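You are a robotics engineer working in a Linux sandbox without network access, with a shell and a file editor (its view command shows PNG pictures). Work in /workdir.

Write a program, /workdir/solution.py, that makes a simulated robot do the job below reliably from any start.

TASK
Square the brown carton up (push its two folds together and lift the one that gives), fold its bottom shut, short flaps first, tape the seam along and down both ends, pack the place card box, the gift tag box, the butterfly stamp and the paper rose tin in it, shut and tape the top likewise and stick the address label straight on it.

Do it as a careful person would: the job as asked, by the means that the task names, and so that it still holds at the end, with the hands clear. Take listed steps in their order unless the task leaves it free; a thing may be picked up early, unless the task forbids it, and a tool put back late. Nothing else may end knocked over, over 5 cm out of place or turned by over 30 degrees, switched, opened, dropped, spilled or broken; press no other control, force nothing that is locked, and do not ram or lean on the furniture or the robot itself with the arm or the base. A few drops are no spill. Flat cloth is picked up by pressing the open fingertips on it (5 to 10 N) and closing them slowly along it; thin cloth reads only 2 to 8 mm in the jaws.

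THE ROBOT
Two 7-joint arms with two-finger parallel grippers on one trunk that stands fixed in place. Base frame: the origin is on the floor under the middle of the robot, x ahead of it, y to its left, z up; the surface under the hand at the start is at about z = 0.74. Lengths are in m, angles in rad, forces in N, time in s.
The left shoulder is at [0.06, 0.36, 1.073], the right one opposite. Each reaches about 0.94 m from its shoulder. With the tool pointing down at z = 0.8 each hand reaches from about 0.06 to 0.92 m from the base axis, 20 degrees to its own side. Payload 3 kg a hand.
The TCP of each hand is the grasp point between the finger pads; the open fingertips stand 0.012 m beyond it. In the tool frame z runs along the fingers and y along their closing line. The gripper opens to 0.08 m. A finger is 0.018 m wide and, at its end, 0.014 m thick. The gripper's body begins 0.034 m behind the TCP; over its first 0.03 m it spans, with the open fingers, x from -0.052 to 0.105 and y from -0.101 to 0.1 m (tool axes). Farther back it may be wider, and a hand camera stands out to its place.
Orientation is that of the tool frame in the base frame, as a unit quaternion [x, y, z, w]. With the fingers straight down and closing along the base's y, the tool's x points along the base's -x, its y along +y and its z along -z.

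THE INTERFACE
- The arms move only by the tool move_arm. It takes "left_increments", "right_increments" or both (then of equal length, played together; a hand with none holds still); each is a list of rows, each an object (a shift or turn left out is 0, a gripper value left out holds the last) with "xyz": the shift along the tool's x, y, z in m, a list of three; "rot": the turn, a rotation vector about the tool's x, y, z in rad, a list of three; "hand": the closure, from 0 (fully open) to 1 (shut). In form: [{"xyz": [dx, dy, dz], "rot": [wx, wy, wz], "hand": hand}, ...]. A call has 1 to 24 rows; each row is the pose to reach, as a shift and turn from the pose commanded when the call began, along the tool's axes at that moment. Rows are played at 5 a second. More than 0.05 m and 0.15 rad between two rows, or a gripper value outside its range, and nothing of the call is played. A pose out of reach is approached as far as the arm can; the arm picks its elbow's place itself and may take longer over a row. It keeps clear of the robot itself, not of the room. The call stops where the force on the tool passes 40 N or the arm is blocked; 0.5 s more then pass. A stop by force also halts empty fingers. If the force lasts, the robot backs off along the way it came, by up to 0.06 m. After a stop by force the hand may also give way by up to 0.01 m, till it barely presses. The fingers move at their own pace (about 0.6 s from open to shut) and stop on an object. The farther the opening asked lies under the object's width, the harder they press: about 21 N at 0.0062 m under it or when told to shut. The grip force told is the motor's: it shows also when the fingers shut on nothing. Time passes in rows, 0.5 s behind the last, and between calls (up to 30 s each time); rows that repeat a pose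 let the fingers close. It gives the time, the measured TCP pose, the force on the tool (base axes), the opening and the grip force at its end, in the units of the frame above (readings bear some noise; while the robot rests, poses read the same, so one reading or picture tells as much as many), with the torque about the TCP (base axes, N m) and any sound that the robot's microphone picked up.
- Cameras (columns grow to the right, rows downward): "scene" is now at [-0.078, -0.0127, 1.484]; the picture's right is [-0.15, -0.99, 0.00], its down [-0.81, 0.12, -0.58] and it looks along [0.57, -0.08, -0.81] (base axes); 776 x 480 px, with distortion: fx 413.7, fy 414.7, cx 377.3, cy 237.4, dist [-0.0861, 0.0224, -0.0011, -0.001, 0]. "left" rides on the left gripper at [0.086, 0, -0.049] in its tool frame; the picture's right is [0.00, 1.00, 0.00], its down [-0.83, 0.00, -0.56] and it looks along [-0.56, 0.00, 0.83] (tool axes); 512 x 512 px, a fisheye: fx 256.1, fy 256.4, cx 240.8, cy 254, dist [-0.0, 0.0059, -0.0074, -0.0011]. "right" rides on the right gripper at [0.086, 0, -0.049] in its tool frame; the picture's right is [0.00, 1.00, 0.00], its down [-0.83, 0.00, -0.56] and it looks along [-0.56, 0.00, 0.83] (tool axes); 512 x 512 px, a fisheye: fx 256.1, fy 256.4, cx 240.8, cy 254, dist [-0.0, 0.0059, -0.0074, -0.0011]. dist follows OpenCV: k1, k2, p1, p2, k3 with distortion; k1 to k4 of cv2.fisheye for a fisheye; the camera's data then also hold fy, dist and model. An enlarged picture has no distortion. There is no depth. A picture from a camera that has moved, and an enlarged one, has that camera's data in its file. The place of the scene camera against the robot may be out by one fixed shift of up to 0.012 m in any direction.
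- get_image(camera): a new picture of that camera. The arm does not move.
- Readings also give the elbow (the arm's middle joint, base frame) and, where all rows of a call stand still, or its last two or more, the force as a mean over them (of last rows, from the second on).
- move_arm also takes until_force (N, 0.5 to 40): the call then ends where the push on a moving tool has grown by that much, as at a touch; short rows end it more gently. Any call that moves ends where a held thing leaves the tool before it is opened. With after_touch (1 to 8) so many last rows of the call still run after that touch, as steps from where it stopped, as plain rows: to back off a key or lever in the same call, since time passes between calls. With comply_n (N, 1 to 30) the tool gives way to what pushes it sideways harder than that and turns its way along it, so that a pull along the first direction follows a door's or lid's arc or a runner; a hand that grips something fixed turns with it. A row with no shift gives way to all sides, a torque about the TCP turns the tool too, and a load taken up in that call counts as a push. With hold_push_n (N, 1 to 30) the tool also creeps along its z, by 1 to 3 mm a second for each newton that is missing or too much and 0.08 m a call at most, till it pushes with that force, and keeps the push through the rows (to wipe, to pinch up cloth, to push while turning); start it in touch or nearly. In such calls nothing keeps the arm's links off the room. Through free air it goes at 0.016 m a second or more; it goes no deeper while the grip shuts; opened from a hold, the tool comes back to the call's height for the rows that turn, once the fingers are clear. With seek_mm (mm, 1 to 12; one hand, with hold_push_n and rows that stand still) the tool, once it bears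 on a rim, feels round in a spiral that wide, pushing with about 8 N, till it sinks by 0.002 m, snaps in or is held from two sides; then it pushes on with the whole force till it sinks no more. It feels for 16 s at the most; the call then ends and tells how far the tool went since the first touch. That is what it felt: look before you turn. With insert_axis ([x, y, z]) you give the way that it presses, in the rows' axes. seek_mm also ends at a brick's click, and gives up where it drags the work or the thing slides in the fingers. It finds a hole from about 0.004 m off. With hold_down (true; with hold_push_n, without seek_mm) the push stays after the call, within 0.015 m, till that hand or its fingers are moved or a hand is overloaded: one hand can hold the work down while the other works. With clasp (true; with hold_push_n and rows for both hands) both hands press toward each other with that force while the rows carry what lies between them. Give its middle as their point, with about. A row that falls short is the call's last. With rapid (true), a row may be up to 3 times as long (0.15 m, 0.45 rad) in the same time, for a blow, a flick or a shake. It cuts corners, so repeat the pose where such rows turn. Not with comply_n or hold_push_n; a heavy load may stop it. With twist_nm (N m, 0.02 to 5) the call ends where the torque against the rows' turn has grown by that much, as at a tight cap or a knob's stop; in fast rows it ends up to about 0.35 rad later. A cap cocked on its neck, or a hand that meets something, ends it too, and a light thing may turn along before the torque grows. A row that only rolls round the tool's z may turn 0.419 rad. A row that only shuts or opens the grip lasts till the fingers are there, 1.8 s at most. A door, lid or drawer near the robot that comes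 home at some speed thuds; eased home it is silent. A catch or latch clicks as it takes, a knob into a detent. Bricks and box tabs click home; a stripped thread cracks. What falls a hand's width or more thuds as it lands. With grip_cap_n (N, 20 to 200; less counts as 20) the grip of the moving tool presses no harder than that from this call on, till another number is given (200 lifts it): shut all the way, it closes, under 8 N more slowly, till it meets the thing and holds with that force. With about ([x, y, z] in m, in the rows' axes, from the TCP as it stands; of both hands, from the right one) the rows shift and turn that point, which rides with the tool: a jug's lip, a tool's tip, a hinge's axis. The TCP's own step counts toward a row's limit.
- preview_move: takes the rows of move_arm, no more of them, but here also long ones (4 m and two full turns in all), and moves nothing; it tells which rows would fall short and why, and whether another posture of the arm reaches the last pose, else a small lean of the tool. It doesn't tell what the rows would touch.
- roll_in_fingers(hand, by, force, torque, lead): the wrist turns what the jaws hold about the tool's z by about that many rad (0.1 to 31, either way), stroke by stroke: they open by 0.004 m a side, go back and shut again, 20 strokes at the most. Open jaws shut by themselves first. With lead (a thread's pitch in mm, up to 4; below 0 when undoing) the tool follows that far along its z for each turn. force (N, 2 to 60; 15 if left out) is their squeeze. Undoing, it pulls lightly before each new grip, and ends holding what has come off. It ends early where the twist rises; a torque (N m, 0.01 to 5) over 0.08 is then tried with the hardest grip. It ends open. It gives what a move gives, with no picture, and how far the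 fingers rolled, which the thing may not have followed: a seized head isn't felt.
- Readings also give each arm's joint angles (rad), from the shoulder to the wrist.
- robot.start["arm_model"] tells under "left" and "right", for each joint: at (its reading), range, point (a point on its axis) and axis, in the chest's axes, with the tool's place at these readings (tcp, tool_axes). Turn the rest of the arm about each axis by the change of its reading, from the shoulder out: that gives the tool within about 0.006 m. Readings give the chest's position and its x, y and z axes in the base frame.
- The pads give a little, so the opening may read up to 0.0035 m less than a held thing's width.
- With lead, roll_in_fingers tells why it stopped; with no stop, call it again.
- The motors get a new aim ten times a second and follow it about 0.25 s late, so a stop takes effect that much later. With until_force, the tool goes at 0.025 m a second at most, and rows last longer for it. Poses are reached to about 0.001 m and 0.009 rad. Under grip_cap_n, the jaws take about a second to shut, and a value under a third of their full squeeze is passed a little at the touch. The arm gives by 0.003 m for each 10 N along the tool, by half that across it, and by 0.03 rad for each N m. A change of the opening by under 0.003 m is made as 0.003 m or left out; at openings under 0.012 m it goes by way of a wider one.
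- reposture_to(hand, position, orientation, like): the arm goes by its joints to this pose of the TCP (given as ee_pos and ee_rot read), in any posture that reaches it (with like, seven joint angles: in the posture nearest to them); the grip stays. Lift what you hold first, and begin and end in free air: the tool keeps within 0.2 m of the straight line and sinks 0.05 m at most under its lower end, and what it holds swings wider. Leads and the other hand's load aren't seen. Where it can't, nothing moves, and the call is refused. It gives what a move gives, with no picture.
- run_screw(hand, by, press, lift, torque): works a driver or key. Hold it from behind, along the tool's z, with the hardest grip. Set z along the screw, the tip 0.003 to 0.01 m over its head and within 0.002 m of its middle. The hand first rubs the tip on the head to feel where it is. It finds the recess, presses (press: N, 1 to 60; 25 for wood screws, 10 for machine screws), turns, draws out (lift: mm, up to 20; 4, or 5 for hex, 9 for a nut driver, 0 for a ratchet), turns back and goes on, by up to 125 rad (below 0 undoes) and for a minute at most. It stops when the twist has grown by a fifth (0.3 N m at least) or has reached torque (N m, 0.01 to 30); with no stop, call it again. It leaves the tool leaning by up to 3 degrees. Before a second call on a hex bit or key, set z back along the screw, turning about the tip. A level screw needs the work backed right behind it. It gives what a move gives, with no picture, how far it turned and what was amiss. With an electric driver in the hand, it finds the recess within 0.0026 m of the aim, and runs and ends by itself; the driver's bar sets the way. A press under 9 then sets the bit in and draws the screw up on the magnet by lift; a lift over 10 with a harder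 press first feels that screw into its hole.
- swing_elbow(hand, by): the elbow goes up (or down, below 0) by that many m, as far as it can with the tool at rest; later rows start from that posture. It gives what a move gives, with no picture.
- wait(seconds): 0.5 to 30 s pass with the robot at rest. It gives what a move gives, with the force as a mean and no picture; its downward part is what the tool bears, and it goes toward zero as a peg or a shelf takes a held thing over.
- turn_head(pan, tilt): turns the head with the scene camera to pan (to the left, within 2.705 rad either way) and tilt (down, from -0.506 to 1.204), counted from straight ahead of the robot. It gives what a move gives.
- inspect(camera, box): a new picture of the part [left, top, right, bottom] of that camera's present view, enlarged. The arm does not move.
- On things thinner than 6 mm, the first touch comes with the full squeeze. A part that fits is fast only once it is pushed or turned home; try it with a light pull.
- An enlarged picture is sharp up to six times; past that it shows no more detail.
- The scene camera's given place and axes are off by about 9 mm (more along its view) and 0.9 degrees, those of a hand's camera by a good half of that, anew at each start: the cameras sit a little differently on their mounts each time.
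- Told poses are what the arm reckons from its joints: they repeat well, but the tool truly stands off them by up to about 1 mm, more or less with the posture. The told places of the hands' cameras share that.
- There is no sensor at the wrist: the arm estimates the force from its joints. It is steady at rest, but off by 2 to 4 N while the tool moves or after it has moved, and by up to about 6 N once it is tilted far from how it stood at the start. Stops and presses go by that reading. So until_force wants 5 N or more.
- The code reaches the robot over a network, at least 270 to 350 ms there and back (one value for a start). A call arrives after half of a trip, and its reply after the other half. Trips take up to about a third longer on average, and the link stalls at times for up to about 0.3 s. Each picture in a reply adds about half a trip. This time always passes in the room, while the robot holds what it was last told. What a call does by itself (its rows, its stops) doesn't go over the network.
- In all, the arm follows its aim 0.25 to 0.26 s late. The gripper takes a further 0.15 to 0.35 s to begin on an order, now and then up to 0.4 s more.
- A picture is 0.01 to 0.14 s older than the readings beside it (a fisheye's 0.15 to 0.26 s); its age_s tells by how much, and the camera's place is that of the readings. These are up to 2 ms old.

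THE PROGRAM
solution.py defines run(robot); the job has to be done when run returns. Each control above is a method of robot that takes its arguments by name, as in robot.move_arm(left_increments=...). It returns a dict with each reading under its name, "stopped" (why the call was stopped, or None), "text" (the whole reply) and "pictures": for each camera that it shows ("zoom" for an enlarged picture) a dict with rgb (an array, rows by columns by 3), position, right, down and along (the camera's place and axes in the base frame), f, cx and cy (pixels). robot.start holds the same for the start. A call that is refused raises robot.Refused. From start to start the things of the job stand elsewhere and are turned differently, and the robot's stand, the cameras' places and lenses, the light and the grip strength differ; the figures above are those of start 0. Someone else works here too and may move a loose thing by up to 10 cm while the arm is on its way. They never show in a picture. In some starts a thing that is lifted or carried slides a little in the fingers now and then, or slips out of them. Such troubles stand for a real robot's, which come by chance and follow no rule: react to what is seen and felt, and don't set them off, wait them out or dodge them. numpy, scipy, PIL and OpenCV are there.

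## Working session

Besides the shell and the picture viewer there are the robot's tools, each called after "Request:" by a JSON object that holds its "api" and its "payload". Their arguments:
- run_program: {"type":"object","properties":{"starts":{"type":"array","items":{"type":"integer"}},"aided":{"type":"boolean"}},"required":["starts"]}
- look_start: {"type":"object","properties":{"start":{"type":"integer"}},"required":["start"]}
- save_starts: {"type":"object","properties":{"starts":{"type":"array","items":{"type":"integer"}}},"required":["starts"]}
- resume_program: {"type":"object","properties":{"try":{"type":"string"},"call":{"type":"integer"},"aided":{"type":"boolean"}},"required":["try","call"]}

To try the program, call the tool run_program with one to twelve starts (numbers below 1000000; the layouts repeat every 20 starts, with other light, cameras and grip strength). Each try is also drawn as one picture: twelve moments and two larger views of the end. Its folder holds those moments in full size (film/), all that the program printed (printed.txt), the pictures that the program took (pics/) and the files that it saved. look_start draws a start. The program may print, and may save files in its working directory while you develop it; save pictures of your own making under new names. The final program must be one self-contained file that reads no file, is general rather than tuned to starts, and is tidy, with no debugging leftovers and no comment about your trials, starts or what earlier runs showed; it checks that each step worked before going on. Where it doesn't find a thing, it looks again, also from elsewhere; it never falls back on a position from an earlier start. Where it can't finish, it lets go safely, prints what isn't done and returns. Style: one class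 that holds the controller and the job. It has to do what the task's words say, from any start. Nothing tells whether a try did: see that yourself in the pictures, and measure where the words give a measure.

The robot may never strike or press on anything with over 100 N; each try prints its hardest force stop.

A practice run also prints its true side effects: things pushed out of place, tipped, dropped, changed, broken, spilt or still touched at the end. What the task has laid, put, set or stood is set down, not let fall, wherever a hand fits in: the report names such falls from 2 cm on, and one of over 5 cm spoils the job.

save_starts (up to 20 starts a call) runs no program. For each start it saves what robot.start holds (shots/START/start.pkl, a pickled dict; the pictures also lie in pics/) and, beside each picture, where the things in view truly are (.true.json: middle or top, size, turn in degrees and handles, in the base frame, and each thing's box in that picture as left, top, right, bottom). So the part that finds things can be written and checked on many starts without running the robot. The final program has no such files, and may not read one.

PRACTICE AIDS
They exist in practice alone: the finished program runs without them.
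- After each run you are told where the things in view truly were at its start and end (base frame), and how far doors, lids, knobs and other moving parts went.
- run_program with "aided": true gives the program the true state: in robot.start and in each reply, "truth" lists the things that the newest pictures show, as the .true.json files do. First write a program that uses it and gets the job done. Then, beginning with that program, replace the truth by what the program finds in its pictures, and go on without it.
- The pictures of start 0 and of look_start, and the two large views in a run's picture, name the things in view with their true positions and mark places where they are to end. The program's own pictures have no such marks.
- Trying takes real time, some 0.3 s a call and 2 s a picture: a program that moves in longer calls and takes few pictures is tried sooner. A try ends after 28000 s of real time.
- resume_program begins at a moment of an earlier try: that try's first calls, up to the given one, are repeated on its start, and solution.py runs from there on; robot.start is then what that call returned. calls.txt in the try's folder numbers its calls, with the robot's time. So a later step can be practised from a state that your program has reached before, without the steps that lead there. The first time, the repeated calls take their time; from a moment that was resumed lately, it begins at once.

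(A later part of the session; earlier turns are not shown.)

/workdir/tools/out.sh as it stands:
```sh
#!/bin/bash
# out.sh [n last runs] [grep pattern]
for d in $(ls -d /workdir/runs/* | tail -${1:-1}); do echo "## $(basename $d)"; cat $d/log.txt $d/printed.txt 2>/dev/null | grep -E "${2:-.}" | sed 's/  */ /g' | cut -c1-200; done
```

Request:
{"api": "run_program", "payload": {"starts": [0,13,9,5,7,3], "aided": true}}

```text
start 0: the program ran to its end; ended at 334 s after 132 calls; force stops 0; side effects: oc board was pushed out of place; picture: runs/072_start0/film.png
truly, at the start (base frame, m): brown carton middle [0.365, 0.015, 0.742], turned -88.0 degrees; place card box middle [0.489, 0.374, 0.762], turned -8.0 degrees; brown carton inside top [0.32, 0.013, 0.818], turned -88.0 degrees; gift tag box middle [0.582, 0.364, 0.76], turned -8.0 degrees; butterfly stamp middle [0.471, 0.243, 0.759], turned -3.0 degrees; paper rose tin middle [0.564, 0.23, 0.762], turned -8.0 degrees; address label middle [0.439, -0.511, 0.815], turned -108.0 degrees; carton leaflet middle [0.714, -0.14, 0.873], turned -89.0 degrees; brown carton back top flap middle [0.458, -0.133, 0.751], turned to 0.0 degrees (shut 90.0, open 0.0); order board middle [0.527, 0.306, 0.743], turned -8.0 degrees; brown carton front top flap middle [0.453, 0.017, 0.742], turned to 0.0 degrees (shut 90.0, open 0.0); red parcel tape gun middle [0.403, -0.317, 0.769], turned 3.0 degrees; brown carton left top flap middle [0.448, 0.052, 0.748], turned to 0.0 degrees (shut 90.0, open 0.0); brown carton back wall middle [0.369, -0.135, 0.751], turned to 178.0 degrees (shut 90.0, open 0.0); brown carton left wall middle [0.363, 0.05, 0.748], turned to 2.0 degrees (shut 90.0, open 0.0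); brown carton back bottom flap middle [0.28, -0.138, 0.751], turned to 0.0 degrees (shut 90.0, open 0.0)
truly, at the end (base frame, m): brown carton middle [0.388, 0.049, 0.866], turned -105.0 degrees; place card box middle [0.509, 0.473, 0.762], turned -9.0 degrees; gift tag box middle [0.602, 0.461, 0.76], turned -9.0 degrees; butterfly stamp middle [0.489, 0.347, 0.759], turned -4.0 degrees; paper rose tin middle [0.58, 0.331, 0.762], turned -10.0 degrees; address label middle [0.439, -0.511, 0.815], turned -108.0 degrees; red parcel tape gun middle [0.403, -0.317, 0.769], turned 3.0 degrees; label feeder middle [0.464, -0.519, 0.777], turned -108.0 degrees; brown carton right wall middle [0.432, -0.082, 0.866], turned to 87.4 degrees (shut 90.0, open 0.0); brown carton right top flap middle [0.432, -0.082, 0.782], turned to -0.0 degrees (shut 90.0, open 0.0); brown carton right bottom flap middle [0.444, -0.045, 0.914], turned to 88.9 degrees (shut 90.0, open 0.0); order board middle [0.546, 0.408, 0.743], turned -9.0 degrees; brown carton left wall middle [0.49, 0.134, 0.866], turned to 87.4 degrees (shut 90.0, open 0.0); brown carton left bottom flap middle [0.479, 0.098, 0.912], turned to 92.3 degrees (shut 90.0, open 0.0); brown carton back wall middle [0.534, 0.003, 0.866], turned to 92.6 degrees (shut 90.0, open 0.0); brown carton back top flap middle [0.534, 0.004, 0.778], turned to 1.2 degrees (shut 90.0, open 0.0)
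truly, parts that move: brown carton back top flap turns from 90 (shut) to 0 (open) degrees: 0 at the start, -1.1 to 1.2 on the way, 1.2 at the end; brown carton front top flap turns from 90 (shut) to 0 (open) degrees: 0 at the start, 0 to 0.9 on the way, 0.1 at the end; brown carton left top flap turns from 90 (shut) to 0 (open) degrees: 0 at the start, -0.6 to 0 on the way, -0.6 at the end; brown carton back wall turns from 90 (shut) to 0 (open) degrees: 178 at the start, 45.5 to 178 on the way, 92.6 at the end; brown carton left wall turns from 90 (shut) to 0 (open) degrees: 2 at the start, 2 to 134.5 on the way, 87.4 at the end; brown carton back bottom flap turns from 90 (shut) to 0 (open) degrees: 0 at the start, 0 to 90.3 on the way, 45.3 at the end; brown carton right top flap turns from 90 (shut) to 0 (open) degrees: -0 at the start, -0 to -0 on the way, -0 at the end; brown carton right wall turns from 90 (shut) to 0 (open) degrees: 2 at the start, 2 to 91.5 on the way, 87.4 at the end

start 13: the program ran to its end; ended at 345 s after 131 calls; force stops 0; side effects: none; picture: runs/072_start13/film.png
truly, at the start (base frame, m): brown carton middle [0.416, 0.106, 0.742], turned -80.0 degrees; place card box middle [0.405, 0.375, 0.762], turned 122.0 degrees; brown carton inside top [0.372, 0.098, 0.818], turned -80.0 degrees; gift tag box middle [0.353, 0.454, 0.76], turned 122.0 degrees; butterfly stamp middle [0.518, 0.445, 0.759], turned 127.0 degrees; paper rose tin middle [0.468, 0.525, 0.762], turned 122.0 degrees; address label middle [0.459, -0.399, 0.815], turned -115.0 degrees; carton leaflet middle [0.748, 0.004, 0.873], turned -98.0 degrees; order board middle [0.433, 0.448, 0.743], turned 122.0 degrees; brown carton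 back top flap middle [0.531, -0.026, 0.751], turned to 0.0 degrees (shut 90.0, open 0.0); brown carton back wall middle [0.443, -0.042, 0.751], turned to 178.0 degrees (shut 90.0, open 0.0); brown carton front top flap middle [0.504, 0.122, 0.742], turned to 0.0 degrees (shut 90.0, open 0.0); brown carton left top flap middle [0.493, 0.156, 0.748], turned to 0.0 degrees (shut 90.0, open 0.0); red parcel tape gun middle [0.443, -0.21, 0.769], turned -6.0 degrees; brown carton left wall middle [0.41, 0.14, 0.748], turned to 2.0 degrees (shut 90.0, open 0.0); brown carton back bottom flap middle [0.356, -0.058, 0.751], turned to 0.0 degrees (shut 90.0, open 0.0)
truly, at the end (base frame, m): brown carton middle [0.438, 0.105, 0.866], turned -105.0 degrees; place card box middle [0.404, 0.38, 0.762], turned 124.0 degrees; brown carton inside top [0.512, 0.086, 0.911], turned -105.0 degrees; gift tag box middle [0.353, 0.454, 0.76], turned 122.0 degrees; butterfly stamp middle [0.518, 0.445, 0.759], turned 127.0 degrees; paper rose tin middle [0.468, 0.525, 0.762], turned 122.0 degrees; address label middle [0.459, -0.399, 0.815], turned -115.0 degrees; brown carton back bottom flap middle [0.585, 0.062, 0.955], turned to 0.0 degrees (shut 90.0, open 0.0); brown carton front bottom flap middle [0.438, 0.105, 0.955], turned to 0.1 degrees (shut 90.0, open 0.0); brown carton left bottom flap middle [0.529, 0.155, 0.913], turned to 91.1 degrees (shut 90.0, open 0.0); brown carton right bottom flap middle [0.494, 0.012, 0.915], turned to 87.5 degrees (shut 90.0, open 0.0); brown carton back wall middle [0.585, 0.062, 0.866], turned to 91.7 degrees (shut 90.0, open 0.0); brown carton left wall middle [0.54, 0.192, 0.866], turned to 88.3 degrees (shut 90.0, open 0.0); brown carton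 right wall middle [0.484, -0.025, 0.866], turned to 88.3 degrees (shut 90.0, open 0.0); brown carton back top flap middle [0.585, 0.062, 0.778], turned to 0.9 degrees (shut 90.0, open 0.0); brown carton front top flap middle [0.438, 0.105, 0.778], turned to 0.1 degrees (shut 90.0, open 0.0)
truly, parts that move: brown carton back top flap turns from 90 (shut) to 0 (open) degrees: 0 at the start, 0 to 0.9 on the way, 0.9 at the end; brown carton back wall turns from 90 (shut) to 0 (open) degrees: 178 at the start, 45 to 178 on the way, 91.7 at the end; brown carton front top flap turns from 90 (shut) to 0 (open) degrees: 0 at the start, 0 to 0.1 on the way, 0.1 at the end; brown carton left top flap turns from 90 (shut) to 0 (open) degrees: 0 at the start, 0 to 0 on the way, 0 at the end; brown carton left wall turns from 90 (shut) to 0 (open) degrees: 2 at the start, 2 to 135 on the way, 88.3 at the end; brown carton back bottom flap turns from 90 (shut) to 0 (open) degrees: 0 at the start, 0 to 0 on the way, 0 at the end; brown carton right bottom flap turns from 90 (shut) to 0 (open) degrees: -0 at the start, -0 to 164.3 on the way, 87.5 at the end; brown carton right top flap turns from 90 (shut) to 0 (open) degrees: -0 at the start, -0 to -0 on the way, -0 at the end

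start 9: the program ran to its end; ended at 268 s after 105 calls; force stops 0; side effects: none; picture: runs/072_start9/film.png
truly, at the start (base frame, m): brown carton middle [0.539, 0.087, 0.742], turned -99.0 degrees; place card box middle [0.575, 0.316, 0.762], turned 173.0 degrees; brown carton inside top [0.495, 0.094, 0.818], turned -99.0 degrees; gift tag box middle [0.482, 0.324, 0.76], turned 173.0 degrees; butterfly stamp middle [0.591, 0.447, 0.759], turned 178.0 degrees; paper rose tin middle [0.498, 0.458, 0.762], turned 173.0 degrees; address label middle [0.521, -0.459, 0.815], turned -68.0 degrees; carton leaflet middle [0.795, 0.106, 0.873], turned -99.0 degrees; brown carton back top flap middle [0.603, -0.076, 0.751], turned to 0.0 degrees (shut 90.0, open 0.0); brown carton front top flap middle [0.627, 0.072, 0.742], turned to 0.0 degrees (shut 90.0, open 0.0); brown carton left top flap middle [0.629, 0.108, 0.748], turned to 0.0 degrees (shut 90.0, open 0.0); brown carton back wall middle [0.515, -0.061, 0.751], turned to 178.0 degrees (shut 90.0, open 0.0); order board middle [0.536, 0.383, 0.743], turned 173.0 degrees; brown carton left wall middle [0.545, 0.121, 0.748], turned to 2.0 degrees (shut 90.0, open 0.0); brown carton back bottom flap middle [0.427, -0.047, 0.751], turned to 0.0 degrees (shut 90.0, open 0.0); brown carton front bottom flap middle [0.451, 0.101, 0.742], turned to 0.0 degrees (shut 90.0, open 0.0)
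truly, at the end (base frame, m): brown carton middle [0.421, 0.092, 0.866], turned -105.0 degrees; place card box middle [0.575, 0.316, 0.762], turned 173.0 degrees; brown carton inside top [0.496, 0.072, 0.911], turned -105.0 degrees; gift tag box middle [0.482, 0.324, 0.76], turned 173.0 degrees; butterfly stamp middle [0.591, 0.447, 0.759], turned 178.0 degrees; paper rose tin middle [0.498, 0.458, 0.762], turned 173.0 degrees; address label middle [0.521, -0.459, 0.815], turned -68.0 degrees; brown carton back bottom flap middle [0.569, 0.049, 0.955], turned to 0.0 degrees (shut 90.0, open 0.0); brown carton front bottom flap middle [0.421, 0.092, 0.955], turned to 0.1 degrees (shut 90.0, open 0.0); brown carton right bottom flap middle [0.477, -0.001, 0.916], turned to 86.1 degrees (shut 90.0, open 0.0); brown carton left bottom flap middle [0.513, 0.142, 0.912], turned to 91.6 degrees (shut 90.0, open 0.0); brown carton back wall middle [0.569, 0.049, 0.866], turned to 91.6 degrees (shut 90.0, open 0.0); brown carton left wall middle [0.524, 0.178, 0.866], turned to 88.4 degrees (shut 90.0, open 0.0); brown carton right wall middle [0.467, -0.038, 0.866], turned to 88.4 degrees (shut 90.0, open 0.0); brown carton back top flap middle [0.569, 0.049, 0.778], turned to 0.5 degrees (shut 90.0, open 0.0); brown carton front top flap middle [0.422, 0.092, 0.778], turned to 0.4 degrees (shut 90.0, open 0.0)
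truly, parts that move: brown carton back top flap turns from 90 (shut) to 0 (open) degrees: 0 at the start, 0 to 0.5 on the way, 0.5 at the end; brown carton front top flap turns from 90 (shut) to 0 (open) degrees: 0 at the start, 0 to 0.4 on the way, 0.4 at the end; brown carton left top flap turns from 90 (shut) to 0 (open) degrees: 0 at the start, 0 to 0 on the way, 0 at the end; brown carton back wall turns from 90 (shut) to 0 (open) degrees: 178 at the start, 45.8 to 178 on the way, 91.6 at the end; brown carton left wall turns from 90 (shut) to 0 (open) degrees: 2 at the start, 2 to 134.2 on the way, 88.4 at the end; brown carton back bottom flap turns from 90 (shut) to 0 (open) degrees: 0 at the start, 0 to 0 on the way, 0 at the end; brown carton front bottom flap turns from 90 (shut) to 0 (open) degrees: 0 at the start, 0 to 0.1 on the way, 0.1 at the end; brown carton left bottom flap turns from 90 (shut) to 0 (open) degrees: 0 at the start, 0 to 171.8 on the way, 91.6 at the end

start 5: the program ran to its end; ended at 197 s after 75 calls; force stops 0; side effects: carton right is still touched; carton left is still touched; picture: runs/072_start5/film.png
truly, at the start (base frame, m): brown carton middle [0.494, 0.221, 0.742], turned -97.0 degrees; place card box middle [0.544, 0.445, 0.762], turned -170.0 degrees; brown carton inside top [0.449, 0.227, 0.818], turned -97.0 degrees; gift tag box middle [0.452, 0.427, 0.76], turned -170.0 degrees; butterfly stamp middle [0.522, 0.576, 0.759], turned -165.0 degrees; paper rose tin middle [0.429, 0.56, 0.762], turned -170.0 degrees; address label middle [0.433, -0.347, 0.815], turned -128.0 degrees; brown carton back wall middle [0.476, 0.073, 0.751], turned to 178.0 degrees (shut 90.0, open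 0.0); brown carton back top flap middle [0.564, 0.062, 0.751], turned to 0.0 degrees (shut 90.0, open 0.0); brown carton back bottom flap middle [0.387, 0.083, 0.751], turned to 0.0 degrees (shut 90.0, open 0.0); order board middle [0.488, 0.499, 0.743], turned -170.0 degrees; red parcel tape gun middle [0.504, -0.174, 0.769], turned 10.0 degrees; brown carton front top flap middle [0.582, 0.211, 0.742], turned to 0.0 degrees (shut 90.0, open 0.0); brown carton front bottom flap middle [0.405, 0.232, 0.742], turned to 0.0 degrees (shut 90.0, open 0.0); brown carton left wall middle [0.498, 0.256, 0.748], turned to 2.0 degrees (shut 90.0, open 0.0); brown carton left top flap middle [0.582, 0.246, 0.748], turned to 0.0 degrees (shut 90.0, open 0.0)
truly, at the end (base frame, m): brown carton middle [0.354, 0.183, 0.862], turned -106.0 degrees; place card box middle [0.544, 0.445, 0.762], turned -170.0 degrees; brown carton inside top [0.412, 0.166, 0.926], turned -106.0 degrees; gift tag box middle [0.452, 0.427, 0.76], turned -170.0 degrees; butterfly stamp middle [0.522, 0.576, 0.759], turned -165.0 degrees; paper rose tin middle [0.429, 0.56, 0.762], turned -170.0 degrees; address label middle [0.433, -0.347, 0.815], turned -128.0 degrees; brown carton left wall middle [0.457, 0.272, 0.883], turned to 91.8 degrees (shut 90.0, open 0.0); brown carton right wall middle [0.393, 0.058, 0.884], turned to 91.8 degrees (shut 90.0, open 0.0); brown carton right bottom flap middle [0.37, 0.065, 0.965], turned to 0.0 degrees (shut 90.0, open 0.0); brown carton left bottom flap middle [0.434, 0.279, 0.965], turned to 0.0 degrees (shut 90.0, open 0.0); brown carton left top flap middle [0.48, 0.265, 0.802], turned to 0.0 degrees (shut 90.0, open 0.0); brown carton right top flap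 middle [0.416, 0.051, 0.802], turned to -0.0 degrees (shut 90.0, open 0.0); brown carton back wall middle [0.496, 0.146, 0.905], turned to 88.2 degrees (shut 90.0, open 0.0); brown carton back bottom flap middle [0.472, 0.154, 0.991], turned to 0.0 degrees (shut 90.0, open 0.0); brown carton back top flap middle [0.521, 0.139, 0.82], turned to 0.0 degrees (shut 90.0, open 0.0)
truly, parts that move: brown carton back wall turns from 90 (shut) to 0 (open) degrees: 178 at the start, 45.4 to 178 on the way, 88.2 at the end; brown carton back top flap turns from 90 (shut) to 0 (open) degrees: 0 at the start, 0 to 0 on the way, 0 at the end; brown carton back bottom flap turns from 90 (shut) to 0 (open) degrees: 0 at the start, 0 to 0 on the way, 0 at the end; brown carton front top flap turns from 90 (shut) to 0 (open) degrees: 0 at the start, 0 to 0.2 on the way, 0.2 at the end; brown carton front bottom flap turns from 90 (shut) to 0 (open) degrees: 0 at the start, 0 to 0.1 on the way, 0.1 at the end; brown carton left wall turns from 90 (shut) to 0 (open) degrees: 2 at the start, 2 to 134.6 on the way, 91.8 at the end; brown carton left top flap turns from 90 (shut) to 0 (open) degrees: 0 at the start, 0 to 0 on the way, 0 at the end; brown carton left bottom flap turns from 90 (shut) to 0 (open) degrees: 0 at the start, 0 to 0 on the way, 0 at the end

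start 7: the program ran to its end; ended at 214 s after 90 calls; force stops 0; side effects: none; picture: runs/072_start7/film.png
truly, at the start (base frame, m): brown carton middle [0.51, 0.07, 0.742], turned -90.0 degrees; place card box middle [0.523, 0.368, 0.762], turned 101.0 degrees; brown carton inside top [0.465, 0.07, 0.818], turned -90.0 degrees; gift tag box middle [0.502, 0.46, 0.76], turned 101.0 degrees; butterfly stamp middle [0.653, 0.393, 0.759], turned 106.0 degrees; paper rose tin middle [0.635, 0.486, 0.762], turned 101.0 degrees; address label middle [0.544, -0.435, 0.815], turned -90.0 degrees; carton leaflet middle [0.83, -0.02, 0.873], turned -90.0 degrees; brown carton back top flap middle [0.599, -0.08, 0.751], turned to 0.0 degrees (shut 90.0, open 0.0); brown carton back wall middle [0.51, -0.08, 0.751], turned to 178.0 degrees (shut 90.0, open 0.0); red parcel tape gun middle [0.53, -0.29, 0.769], turned 0.0 degrees; order board middle [0.575, 0.426, 0.743], turned 101.0 degrees; brown carton front top flap middle [0.599, 0.07, 0.742], turned to 0.0 degrees (shut 90.0, open 0.0); brown carton back bottom flap middle [0.421, -0.08, 0.751], turned to 0.0 degrees (shut 90.0, open 0.0); brown carton left top flap middle [0.595, 0.105, 0.748], turned to 0.0 degrees (shut 90.0, open 0.0); brown carton left bottom flap middle [0.425, 0.105, 0.748], turned to 0.0 degrees (shut 90.0, open 0.0)
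truly, at the end (base frame, m): brown carton middle [0.434, 0.073, 0.866], turned -106.0 degrees; place card box middle [0.523, 0.368, 0.762], turned 101.0 degrees; brown carton inside top [0.508, 0.053, 0.911], turned -106.0 degrees; gift tag box middle [0.502, 0.46, 0.76], turned 101.0 degrees; butterfly stamp middle [0.653, 0.393, 0.759], turned 106.0 degrees; paper rose tin middle [0.635, 0.486, 0.762], turned 101.0 degrees; address label middle [0.544, -0.435, 0.815], turned -90.0 degrees; brown carton front bottom flap middle [0.434, 0.073, 0.955], turned to 0.1 degrees (shut 90.0, open 0.0); brown carton back bottom flap middle [0.58, 0.028, 0.955], turned to 0.0 degrees (shut 90.0, open 0.0); brown carton right bottom flap middle [0.488, -0.021, 0.915], turned to 87.8 degrees (shut 90.0, open 0.0); brown carton left bottom flap middle [0.526, 0.122, 0.914], turned to 88.4 degrees (shut 90.0, open 0.0); brown carton back wall middle [0.58, 0.028, 0.866], turned to 91.9 degrees (shut 90.0, open 0.0); brown carton right wall middle [0.477, -0.057, 0.866], turned to 88.1 degrees (shut 90.0, open 0.0); brown carton left wall middle [0.537, 0.158, 0.866], turned to 88.1 degrees (shut 90.0, open 0.0); brown carton back top flap middle [0.58, 0.028, 0.778], turned to 0.8 degrees (shut 90.0, open 0.0); brown carton front top flap middle [0.434, 0.073, 0.778], turned to 0.7 degrees (shut 90.0, open 0.0)
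truly, parts that move: brown carton back top flap turns from 90 (shut) to 0 (open) degrees: 0 at the start, -0.4 to 0.8 on the way, 0.8 at the end; brown carton back wall turns from 90 (shut) to 0 (open) degrees: 178 at the start, 45.5 to 178 on the way, 91.9 at the end; brown carton front top flap turns from 90 (shut) to 0 (open) degrees: 0 at the start, 0 to 0.7 on the way, 0.7 at the end; brown carton back bottom flap turns from 90 (shut) to 0 (open) degrees: 0 at the start, 0 to 0 on the way, 0 at the end; brown carton left top flap turns from 90 (shut) to 0 (open) degrees: 0 at the start, 0 to 0 on the way, 0 at the end; brown carton left bottom flap turns from 90 (shut) to 0 (open) degrees: 0 at the start, 0 to 166 on the way, 88.4 at the end; brown carton right top flap turns from 90 (shut) to 0 (open) degrees: -0 at the start, -0 to -0 on the way, -0 at the end; brown carton right wall turns from 90 (shut) to 0 (open) degrees: 2 at the start, 2 to 90.6 on the way, 88.1 at the end

start 3: the program ran to its end; ended at 145 s after 64 calls; force stops 0; side effects: none; picture: runs/072_start3/film.png
truly, at the start (base frame, m): brown carton middle [0.606, 0.066, 0.742], turned -86.0 degrees; place card box middle [0.649, 0.363, 0.762], turned 68.0 degrees; brown carton inside top [0.562, 0.063, 0.818], turned -86.0 degrees; gift tag box middle [0.681, 0.451, 0.76], turned 68.0 degrees; butterfly stamp middle [0.771, 0.313, 0.759], turned 73.0 degrees; paper rose tin middle [0.806, 0.401, 0.762], turned 68.0 degrees; address label middle [0.58, -0.53, 0.815], turned -54.0 degrees; brown carton back bottom flap middle [0.528, -0.089, 0.751], turned to 0.0 degrees (shut 90.0, open 0.0); brown carton back wall middle [0.616, -0.083, 0.751], turned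 to 178.0 degrees (shut 90.0, open 0.0); brown carton front bottom flap middle [0.518, 0.06, 0.742], turned to 0.0 degrees (shut 90.0, open 0.0); brown carton back top flap middle [0.705, -0.078, 0.751], turned to 0.0 degrees (shut 90.0, open 0.0); brown carton left bottom flap middle [0.519, 0.095, 0.748], turned to 0.0 degrees (shut 90.0, open 0.0); brown carton left wall middle [0.604, 0.101, 0.748], turned to 2.0 degrees (shut 90.0, open 0.0); red parcel tape gun middle [0.657, -0.336, 0.769], turned 0.0 degrees; brown carton front top flap middle [0.695, 0.072, 0.742], turned to 0.0 degrees (shut 90.0, open 0.0); brown carton left top flap middle [0.689, 0.107, 0.748], turned to 0.0 degrees (shut 90.0, open 0.0)
truly, at the end (base frame, m): brown carton middle [0.492, 0.073, 0.866], turned -106.0 degrees; place card box middle [0.649, 0.363, 0.762], turned 68.0 degrees; brown carton inside top [0.566, 0.052, 0.911], turned -106.0 degrees; gift tag box middle [0.681, 0.451, 0.76], turned 68.0 degrees; butterfly stamp middle [0.771, 0.313, 0.759], turned 73.0 degrees; paper rose tin middle [0.806, 0.401, 0.762], turned 68.0 degrees; address label middle [0.58, -0.53, 0.815], turned -54.0 degrees; brown carton front bottom flap middle [0.493, 0.073, 0.955], turned to 0.1 degrees (shut 90.0, open 0.0); brown carton back bottom flap middle [0.639, 0.028, 0.955], turned to 0.1 degrees (shut 90.0, open 0.0); brown carton right bottom flap middle [0.546, -0.02, 0.914], turned to 88.1 degrees (shut 90.0, open 0.0); brown carton left bottom flap middle [0.586, 0.122, 0.913], turned to 90.4 degrees (shut 90.0, open 0.0); brown carton back wall middle [0.639, 0.028, 0.866], turned to 91.2 degrees (shut 90.0, open 0.0); brown carton right wall middle [0.535, -0.057, 0.866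], turned to 88.8 degrees (shut 90.0, open 0.0); brown carton left wall middle [0.597, 0.158, 0.866], turned to 88.8 degrees (shut 90.0, open 0.0); brown carton front top flap middle [0.493, 0.073, 0.778], turned to 0.5 degrees (shut 90.0, open 0.0); brown carton back top flap middle [0.639, 0.028, 0.778], turned to 0.3 degrees (shut 90.0, open 0.0)
truly, parts that move: brown carton back bottom flap turns from 90 (shut) to 0 (open) degrees: 0 at the start, 0 to 0.1 on the way, 0.1 at the end; brown carton back wall turns from 90 (shut) to 0 (open) degrees: 178 at the start, 45.5 to 178 on the way, 91.2 at the end; brown carton front bottom flap turns from 90 (shut) to 0 (open) degrees: 0 at the start, 0 to 0.1 on the way, 0.1 at the end; brown carton back top flap turns from 90 (shut) to 0 (open) degrees: 0 at the start, 0 to 0.3 on the way, 0.3 at the end; brown carton left bottom flap turns from 90 (shut) to 0 (open) degrees: 0 at the start, 0 to 169.5 on the way, 90.4 at the end; brown carton left wall turns from 90 (shut) to 0 (open) degrees: 2 at the start, 2 to 134.5 on the way, 88.8 at the end; brown carton front top flap turns from 90 (shut) to 0 (open) degrees: 0 at the start, 0 to 0.5 on the way, 0.5 at the end; brown carton left top flap turns from 90 (shut) to 0 (open) degrees: 0 at the start, 0 to 0 on the way, -0 at the end
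```

```bash
cd /workdir; tools/out.sh 6 '^==|FAIL|Error|False|STOP|LABEL' | cut -c1-150
```

```text
## 072_start0
== 1 find the things: call 19 t 33 flat c 3.3 -1.4 -0.9 | gun 2.3 -1.3 0.5 | feeder 3.3 0.4 0.5 | board 1.0 0.2 -0.4 | leafle 6.2 -2.1 -0.3 | | place 
== 2 square the carton up: call 95 t 250 [ 0.449 0.055 0.74 17.393] rw2 carton 4.4 -12.7 -0.6
== 3 stand it bottom up: call 110 t 284 [ 0.46 0.025 0.74 -15. ] rw89 carton 2.0 -1.0 1.0
== 4 fold the bottom shut: call 127 t 325 [ 0.46 0.025 0.74 -15. ] bbf45 btf1 fbf42 lbf92 rbf88 rw87 carton -1.0 -1.0 0.0
FAILED at call 131
 raise RuntimeError(stopped or f'the {short[0]} hand fell short of its pose')
RuntimeError: the right hand fell short of its pose
## 072_start13
== 1 find the things: call 19 t 30 flat c 4.2 -3.0 -0.5 | gun 1.7 -1.1 0.8 | feeder 3.1 -0.5 0.1 | board 3.8 1.0 -0.0 | leafle 7.8 -3.7 0.4 | | place 
== 2 square the carton up: call 107 t 288 [ 0.43 0.078 0.74 -2.529] carton 1.2 -11.7 0.5
== 3 stand it bottom up: call 122 t 322 [ 0.51 0.085 0.74 -15. ] rw88 carton -3.0 0.5 0.0
 #130 STOP stopped in row 7 (left hand): the arm was blocked (arm near the other arm); the commanded pose is now the measured one ['fold_flaps', 'fold
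FAILED at call 130
 raise RuntimeError(stopped or f'the {short[0]} hand fell short of its pose')
RuntimeError: stopped in row 7 (left hand): the arm was blocked (arm near the other arm); the commanded pose is now the measured one
## 072_start3
== 1 find the things: call 19 t 35 flat c 2.9 -3.5 -1.2 | gun 0.4 -1.7 0.5 | feeder 1.0 -1.1 0.3 | board 1.4 2.0 0.1 | | | place 1.3 1.2 -0.4 | gift t
== 2 square the carton up: call 40 t 89 [ 0.608 -0.023 0.74 2.25 ] rw75 carton 0.4 -13.8 -0.7
== 3 stand it bottom up: call 55 t 122 [ 0.57 0.05 0.74 -15. ] rw89 carton 3.0 -2.5 1.0
FAILED at call 63
 raise RuntimeError(stopped or f'the {short[0]} hand fell short of its pose')
RuntimeError: the left hand fell short of its pose
## 072_start5
== 1 find the things: call 20 t 37 flat c 0.2 -1.0 -0.7 | gun 0.4 0.3 0.2 | feeder -0.0 0.6 1.2 | board -0.5 -1.6 0.7 | leafle 4.4 -2.1 -0.0 | | place
== 2 square the carton up: call 68 t 178 [ 0.399 0.087 0.74 -8.096] rw2 carton -2.8 -11.7 -0.1
FAILED at call 74
 raise RuntimeError(stopped or f'the {short[0]} hand fell short of its pose')
RuntimeError: the right hand fell short of its pose
## 072_start7
== 1 find the things: call 19 t 32 flat c 1.2 -0.3 -0.8 | gun 0.9 -0.5 0.4 | feeder -0.1 0.8 0.1 | board -1.4 -1.0 -0.4 | leafle 6.8 -3.5 -0.1 | | pla
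== 2 square the carton up: call 66 t 156 [0.5 0.019 0.74 1.132] rw75 carton -0.8 -11.9 -0.9
== 3 stand it bottom up: call 81 t 191 [ 0.51 0.05 0.74 -15. ] rw89 carton 2.5 -2.0 1.0
 #89 STOP stopped in row 8 (left hand): the arm was blocked (arm near the other arm); the commanded pose is now the measured one ['fold_flaps', 'fold_
FAILED at call 89
 raise RuntimeError(stopped or f'the {short[0]} hand fell short of its pose')
RuntimeError: stopped in row 8 (left hand): the arm was blocked (arm near the other arm); the commanded pose is now the measured one
## 072_start9
== 1 find the things: call 19 t 33 flat c 0.9 2.7 -0.4 | gun 1.2 0.9 0.4 | feeder -0.7 3.9 0.1 | board 0.2 -2.2 0.1 | leafle 5.9 -3.0 0.7 | | place 1.
== 2 square the carton up: call 81 t 210 [ 0.446 -0.006 0.74 -10.264] rw75 carton -0.4 -7.8 -0.3
== 3 stand it bottom up: call 96 t 245 [ 0.495 0.07 0.74 -15. ] rw88 carton -0.5 -1.5 0.0
 #104 STOP stopped in row 7 (left hand): the arm was blocked (arm near the other arm); the commanded pose is now the measured one ['fold_flaps', 'fold
FAILED at call 104
 raise RuntimeError(stopped or f'the {short[0]} hand fell short of its pose')
RuntimeError: stopped in row 7 (left hand): the arm was blocked (arm near the other arm); the commanded pose is now the measured one
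```

```bash
cd /workdir && for n in 7 13; do echo "## $n"; sed -n '/^== 1/,$p' runs/072_start$n/log.txt | grep -v '^== 1' | sed 's/  */ /g' | cut -c1-170 | grep -v 'File\|\^\^\|~~'; done
```

```text
## 7
 #23 see flat carton True score 0.47 moved [-2.5 -1.9 0.9] err flat c -1.3 -2.2 0.1
 #24 slide_flat:711 l[-0.1 0.3 1.3] 0.000 r[-0.8 1. 1.9] 0.000 rw2 
 #25 slide_flat:712 l[-2.9 1.1 10.8] 0.000 r[-4. -1.4 12.2] 0.000 rw2 
 #26 slide_flat:713 l[ 3.1 -5.3 7.3] 0.000 r[ 1.3 -4.1 11.1] 0.000 rw2 
 #27 slide_flat:714 l[ 0.9 0. -2.2] 0.000 r[-0.8 -0.2 2.2] 0.000 rw2 
 #32 see flat carton True score 0.65 moved [-5.3 -2.2 2.9] err flat c -5.1 -1.5 2.1
 #36 see flat carton True score 0.45 moved [ 3.7 -0.3 -1.7] err flat c -1.3 -1.8 0.4
 #37 slide_flat:711 l[ 1.4 -0.9 0.5] 0.000 r[-0.5 1.2 0.8] 0.000 rw2 
 #38 slide_flat:712 l[-2.2 1.4 11.2] 0.000 r[-3.5 -0.6 10.2] 0.000 rw2 
 #39 slide_flat:713 l[-0.9 -3.9 9.5] 0.000 r[-0.6 -5.1 12.9] 0.000 rw2 
 #40 slide_flat:714 l[-0.3 -2.1 -2.7] 0.000 r[-0.2 0.8 0.9] 0.000 rw2 
 #45 see flat carton True score 0.65 moved [ 0.3 -0.9 0. ] err flat c -5.8 -1.4 2.1
 #49 see flat carton True score 0.63 moved [-0.3 0. 0.2] err flat c -6.1 -1.4 2.3
 #50 open_folds:731 l[ 1.4 -1.1 -0.8] 0.049 r[-0.7 1.4 1.6] 0.048 rw2 
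 #51 open_folds:732 l[ 0.2 -1.4 2.1] 0.049 r[-0.7 2. 1.9] 0.048 rw2 
 #52 open_folds:734 l[ 0.3 21.9 -0.5] 0.049 r[ -0.6 -19.3 2. ] 0.048 rw2 
 #53 open_folds:735 l[ 0.1 6.5 -2.9] 0.049 r[-0.1 -7. 2.1] 0.048 rw2 
 #54 square_up:747 l[ 3.6 4.6 -1.1] 0.049 r[-0.1 -0.5 7.6] 0.048 rw2 
 #55 square_up:749 l[ 3.5 -0.2 -1. ] 0.049 rw2 
 #56 square_up:750 l[ 2.8 -1. -2.3] 0.049 rw2 
 #57 square_up:754 r[0.1 2. 3.5] 0.048 rw2 
 #58 square_up:754 r[0. 1.3 0.4] 0.048 rw2 
 #59 square_up:755 r[ 0.1 1.2 -0.3] 0.048 rw2 
 #60 square_up:756 r[-0.1 1.6 0.5] 0.048 rw2 
 #65 see carton True score 0.67 moved [ 1.6 -17.5 -0.8] err carton -0.8 -11.9 -0.8
 #66 see carton True score 0.66 moved [ 0. 0. -0.1] err carton -0.8 -11.9 -0.9
== 2 square the carton up: call 66 t 156 [0.5 0.019 0.74 1.132] rw75 carton -0.8 -11.9 -0.9
 #68 see carton True score 0.68 moved [-0.3 0. 0. ] err carton -1.1 -11.9 -0.9
 #69 roll_over:785 l[ 2.3 -1.3 1.5] 0.041 r[-2.7 0.6 0.2] 0.040 rw75 
 #70 roll_over:787 l[-1. 16.6 4. ] 0.040 r[ -0.9 -12.4 4.6] 0.041 rw78 
 #71 roll_over:790 l[ 2.9 8.7 -2.9] 0.041 r[-4.1 -9.4 -0.6] 0.040 rw89 
 #72 roll_over:791 l[4.8 6. 1.6] 0.041 r[-5.6 -6.4 -1.5] 0.040 rw89 
 #73 roll_over:793 l[4.2 4.3 3.9] 0.041 r[-3.4 -6.3 3.2] 0.040 rw90 
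 #74 roll_over:794 l[ 1.8 -1.7 0.7] 0.041 r[-3.1 1. -0.7] 0.040 rw89 
 #75 roll_over:795 l[ 1.6 -0.4 -0.7] 0.041 r[-2.3 0.5 -0.8] 0.040 rw89 
 #76 roll_over:796 l[ 1.6 -1.4 -0.3] 0.041 r[-2.7 0.3 -0.8] 0.040 rw89 
 #81 see carton True score 0.77 moved [-5. 0.3 -1.1] err carton -2.5 -1.7 -0.1
== 3 stand it bottom up: call 81 t 191 [ 0.51 0.05 0.74 -15. ] rw89 carton 2.5 -2.0 1.0
 #83 see carton True score 0.78 moved [-5.3 0.3 -0.9] err carton -2.8 -1.7 0.1
 #84 fold_short_flaps:838 l[ 3. -2.1 -1.3] 0.080 r[0.4 0.7 0.8] 0.080 rw89 
 #85 fold_short_flaps:840 l[ 1.2 -3.4 6.2] 0.080 r[-0.8 2.1 4.6] 0.080 lbf128 rbf128 rw88 
 #86 fold_short_flaps:840 l[-2.9 -7. -1.1] 0.080 r[1. 6. 1.] 0.080 lbf166 rbf164 rw88 
 #87 fold_short_flaps:840 l[ 1.6 -0.3 -0.9] 0.080 r[0.6 0.8 0.2] 0.080 lbf88 rbf87 rw88 
 #88 fold_short_flaps:842 l[ 2.6 -1. -1.9] 0.080 r[0.6 1.7 1.3] 0.080 lbf88 rbf87 rw88 
 #89 STOP stopped in row 8 (left hand): the arm was blocked (arm near the other arm); the commanded pose is now the measured one ['fold_flaps', 'fold_long_flaps', 'hover'
FAILED at call 89
 self.hover(place, start, 0.06, 0.032)
 self.move(*[self.lifted(goal, 1.05)] * 2, above, above, goal, gap=gap)
 raise RuntimeError(stopped or f'the {short[0]} hand fell short of its pose')
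RuntimeError: stopped in row 8 (left hand): the arm was blocked (arm near the other arm); the commanded pose is now the measured one

left [0.594 0.067 1.052] [-0.2 0.1 0.5] [-0.69 1.24 1.74 1.79 -1.13 1.56 0.89]
right [0.424 0.036 1.053] [-1.7 0.9 0.6] [-1.18 0.13 2.02 2.21 -0.08 0.89 1.14]
time_s: 213.0
left_ee_pos: [0.594, 0.0672, 1.0519]
left_ee_rot: [0.127, 0.99, -0.06, -0.011]
left_force: [-0.2, 0.1, 0.5]
left_ft_torque: [-0.17, -0.13, 0.0]
left_finger_gap: 0.0318
left_gripper_force: 0.1
left_joint angles: [-0.691, 1.239, 1.737, 1.791, -1.127, 1.562, 0.89]
left_elbow: [0.3391, 0.4
## 13
 #23 see flat carton True score 0.41 moved [-3.7 5.9 2. ] err flat c 0.5 3.0 1.5
 #24 slide_flat:711 l[0.7 1.4 0.2] 0.000 r[-0.3 -0.9 0.8] 0.000 
 #25 slide_flat:712 l[-2.7 0.1 12.5] 0.000 r[-2.9 -1.3 11.9] 0.000 
 #26 slide_flat:713 l[ 0.6 -6. 11.8] 0.000 r[ 2.3 -4.2 11.2] 0.000 
 #27 slide_flat:714 l[ 1.2 -0.6 -2. ] 0.000 r[ 0.8 -0.9 0.1] 0.000 
 #32 see flat carton True score 0.61 moved [-5.3 0. 3.1] err flat c -3.1 -1.0 2.6
 #36 see flat carton True score 0.28 moved [ 4.4 -1.3 -2.1] err flat c 1.3 -2.2 0.4
 #37 slide_flat:711 l[ 0.6 -0.2 1.1] 0.000 r[-0.8 0.2 0.8] 0.000 
 #38 slide_flat:712 l[-4.2 1.4 11.2] 0.000 r[-1.1 -0.7 11.5] 0.000 
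 #39 slide_flat:713 l[-6.2 3.6 11.5] 0.000 r[-5.8 -0.2 10.5] 0.000 
 #40 slide_flat:714 l[-0.1 0.3 -0.7] 0.000 r[-1.4 -0.5 -1.7] 0.000 
 #45 see flat carton True score 0.60 moved [-0.6 0.3 0.2] err flat c -3.7 -1.7 1.8
 #49 see flat carton True score 0.57 moved [ 2.2 0. -0.3] err flat c -1.5 -1.7 1.5
 #50 open_folds:731 l[ 0.5 -0.6 -0.7] 0.048 r[-0.2 -2. 0.5] 0.048 
 #51 open_folds:732 l[-0.5 -0.7 -0.2] 0.048 r[-1. -1. -0.3] 0.048 
 #52 open_folds:734 l[-0.4 24.3 1.3] 0.048 r[ -0.3 -25.9 -0.5] 0.048 
 #53 open_folds:735 l[ 1.8 22.6 -1.6] 0.048 r[ -0.7 -27. 4.2] 0.048 
 #54 open_folds:739 l[ 0.1 -1. -0.6] 0.048 r[ 0.1 0.9 -1.4] 0.048 
 #59 see flat carton True score 0.60 moved [-1.6 -0.9 2.4] err flat c -3.3 -1.6 2.2
 #63 see flat carton True score 0.57 moved [ 2.2 0. -0.5] err flat c -1.1 -1.6 1.7
 #64 open_folds:731 l[ 0.2 -0.5 2.8] 0.048 r[-0.4 -1.8 0.9] 0.048 
 #65 open_folds:732 l[-1.3 -2. 1.1] 0.048 r[ 0.2 -2.1 0.8] 0.048 
 #66 open_folds:734 l[ 1.6 23.1 0.8] 0.048 r[ 2.1 -22.4 -0.4] 0.048 
 #67 open_folds:735 l[-1.5 20.2 0.7] 0.048 r[ 0.2 -23.7 3.3] 0.048 
 #68 open_folds:739 l[-0.9 -1.3 1. ] 0.048 r[-0.6 0.7 -0.4] 0.048 
 #73 see flat carton True score 0.61 moved [ 3.1 -2.5 2.1] err flat c -4.1 -1.1 2.3
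 #77 see flat carton True score 0.44 moved [ 6.6 -0.6 -1.3] err flat c 2.4 -1.7 1.1
 #78 slide_flat:711 l[-0.1 -0.9 0. ] 0.000 r[ 1. -1.5 0.7] 0.000 
 #79 slide_flat:712 l[-3.2 2.4 12.1] 0.000 r[-3.5 -5.1 13.4] 0.000 
 #80 slide_flat:713 l[ 0.4 1.4 11.3] 0.000 r[ 5.3 -2.5 10.8] 0.000 
 #81 slide_flat:714 l[ 0.4 -0.1 -1.7] 0.000 r[-1. -1. -0.8] 0.000 
 #86 see flat carton True score 0.60 moved [ 2.2 -0.3 0.1] err flat c -3.0 -1.4 2.5
 #90 see flat carton True score 0.58 moved [ 1.3 -0.3 -0.3] err flat c -1.7 -1.7 2.1
 #91 open_folds:731 l[-1.2 0. 0.5] 0.048 r[-0.3 -0.5 -1.2] 0.048 
 #92 open_folds:732 l[ 0.5 -0.4 0.1] 0.048 r[ 0.2 -1.3 1.4] 0.048 
 #93 open_folds:734 l[-1. 21.4 4.4] 0.048 r[ -2.2 -23.4 0.5] 0.048 
 #94 open_folds:735 l[-0.2 6.5 -0.5] 0.048 r[ 1.1 -6.1 -0.8] 0.048 
 #95 square_up:747 l[-1.3 4.9 -0.1] 0.048 r[ 0.6 -4. 9.3] 0.048 
 #96 square_up:749 l[-3.3 -1. 1.2] 0.048 
 #97 square_up:750 l[-2.1 -0.9 -1.7] 0.048 
 #98 square_up:754 r[-1.7 0.3 3.4] 0.048 
 #99 square_up:754 r[ 0.8 -0.1 0.9] 0.048 
 #100 square_up:755 r[-1.2 -0.7 -0.7] 0.048 
 #101 square_up:756 r[-1. 0.1 -2.3] 0.048 
 #106 see carton True score 0.63 moved [ 5. -21.6 0.1] err carton 1.2 -11.4 0.6
 #107 see carton True score 0.65 moved [ 0. -0.3 -0.1] err carton 1.2 -11.7 0.5
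== 2 square the carton up: call 107 t 288 [ 0.43 0.078 0.74 -2.529] carton 1.2 -11.7 0.5
 #109 see carton True score 0.65 moved [0. 0.3 0.1] err carton 1.2 -11.4 0.6
 #110 roll_over:785 l[-1.5 -1. 1.9] 0.040 r[-0.8 -1.6 -1.4] 0.040 rw75 
 #111 roll_over:787 l[-3.7 19.2 7.6] 0.040 r[ 0.7 -17.4 2.6] 0.040 rw79 
 #112 roll_over:790 l[-2.5 8.4 -1.3] 0.040 r[ -2.4 -11.8 -4.3] 0.040 rw90 
 #113 roll_over:791 l[-1.2 8. 1.1] 0.040 r[ -4.3 -12.4 -2.3] 0.040 rw89 
 #114 roll_over:793 l[-2.2 7.2 2.7] 0.040 r[ -5. -12.3 -3.6] 0.040 rw89 
 #115 roll_over:794 l[-2.9 -2.8 -1.4] 0.040 r[-1.3 -1.2 -2.8] 0.040 rw88 
 #116 roll_over:795 l[-3.2 -1.1 -0.2] 0.040 r[-1.2 -1. -4.2] 0.040 rw88 
 #117 roll_over:796 l[-1.3 -1.5 -1.4] 0.040 r[-1.7 -2.5 -2.9] 0.040 rw88 
 #122 see carton True score 0.65 moved [ 0.9 -1.3 -0.4] err carton -2.1 -0.7 -0.4
== 3 stand it bottom up: call 122 t 322 [ 0.51 0.085 0.74 -15. ] rw88 carton -3.0 0.5 0.0
 #124 see carton True score 0.66 moved [ 0.9 -1.3 -0.5] err carton -2.1 -0.7 -0.5
 #125 fold_short_flaps:838 l[-0.1 -1. -0.6] 0.080 r[-1.6 -0.4 0.4] 0.080 rw88 
 #126 fold_short_flaps:840 l[-2.2 -3. 6.1] 0.080 r[-1.5 -0.7 5.4] 0.080 lbf131 rbf130 rw88 
 #127 fold_short_flaps:840 l[-1.5 -6. 1.6] 0.080 r[0.8 2.5 0.1] 0.080 lbf171 rbf164 rw88 
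 #128 fold_short_flaps:840 l[-2.4 -0.3 -1.9] 0.080 r[ 0.6 -0.1 -1.6] 0.080 lbf91 rbf87 rw88 
 #129 fold_short_flaps:842 l[-1.4 -0.4 -0.6] 0.080 r[-0.7 -1.7 0. ] 0.080 lbf91 rbf87 rw88 
 #130 STOP stopped in row 7 (left hand): the arm was blocked (arm near the other arm); the commanded pose is now the measured one ['fold_flaps', 'fold_long_flaps', 'hover
FAILED at call 130
 self.hover(place, start, 0.06, 0.032)
 self.move(*[self.lifted(goal, 1.05)] * 2, above, above, goal, gap=gap)
 raise RuntimeError(stopped or f'the {short[0]} hand fell short of its pose')
RuntimeError: stopped in row 7 (left hand): the arm was blocked (arm near the other arm); the commanded pose is now the measured one

left [0.591 0.114 1.051] [-1.4 -1.4 0.6] [-0.82 1.27 1.77 1.88 -1.12 1.56 0.85]
right [0.424 0.06 1.052] [-1.9 -0.7 -1.3] [-1.03 0.04 1.87 2.17 0.04 0.86 1.08]
time_s: 344.8
left_ee_pos: [0.5913, 0.1135, 1.0513]
left_ee_rot: [0.125, 0.989, -0.074, -0.014]
left_force: [-1.4, -1.4, 0.6]
left_ft_torque: [0.17, -0.11, -0.1]
left_finger_gap: 0.032
left_gripper_force: 0.0
left_joint angles: [-0.824, 1.274, 1.773, 1.876, -1.121, 1.562, 0.852]
left_elbow: [0.321, 
```

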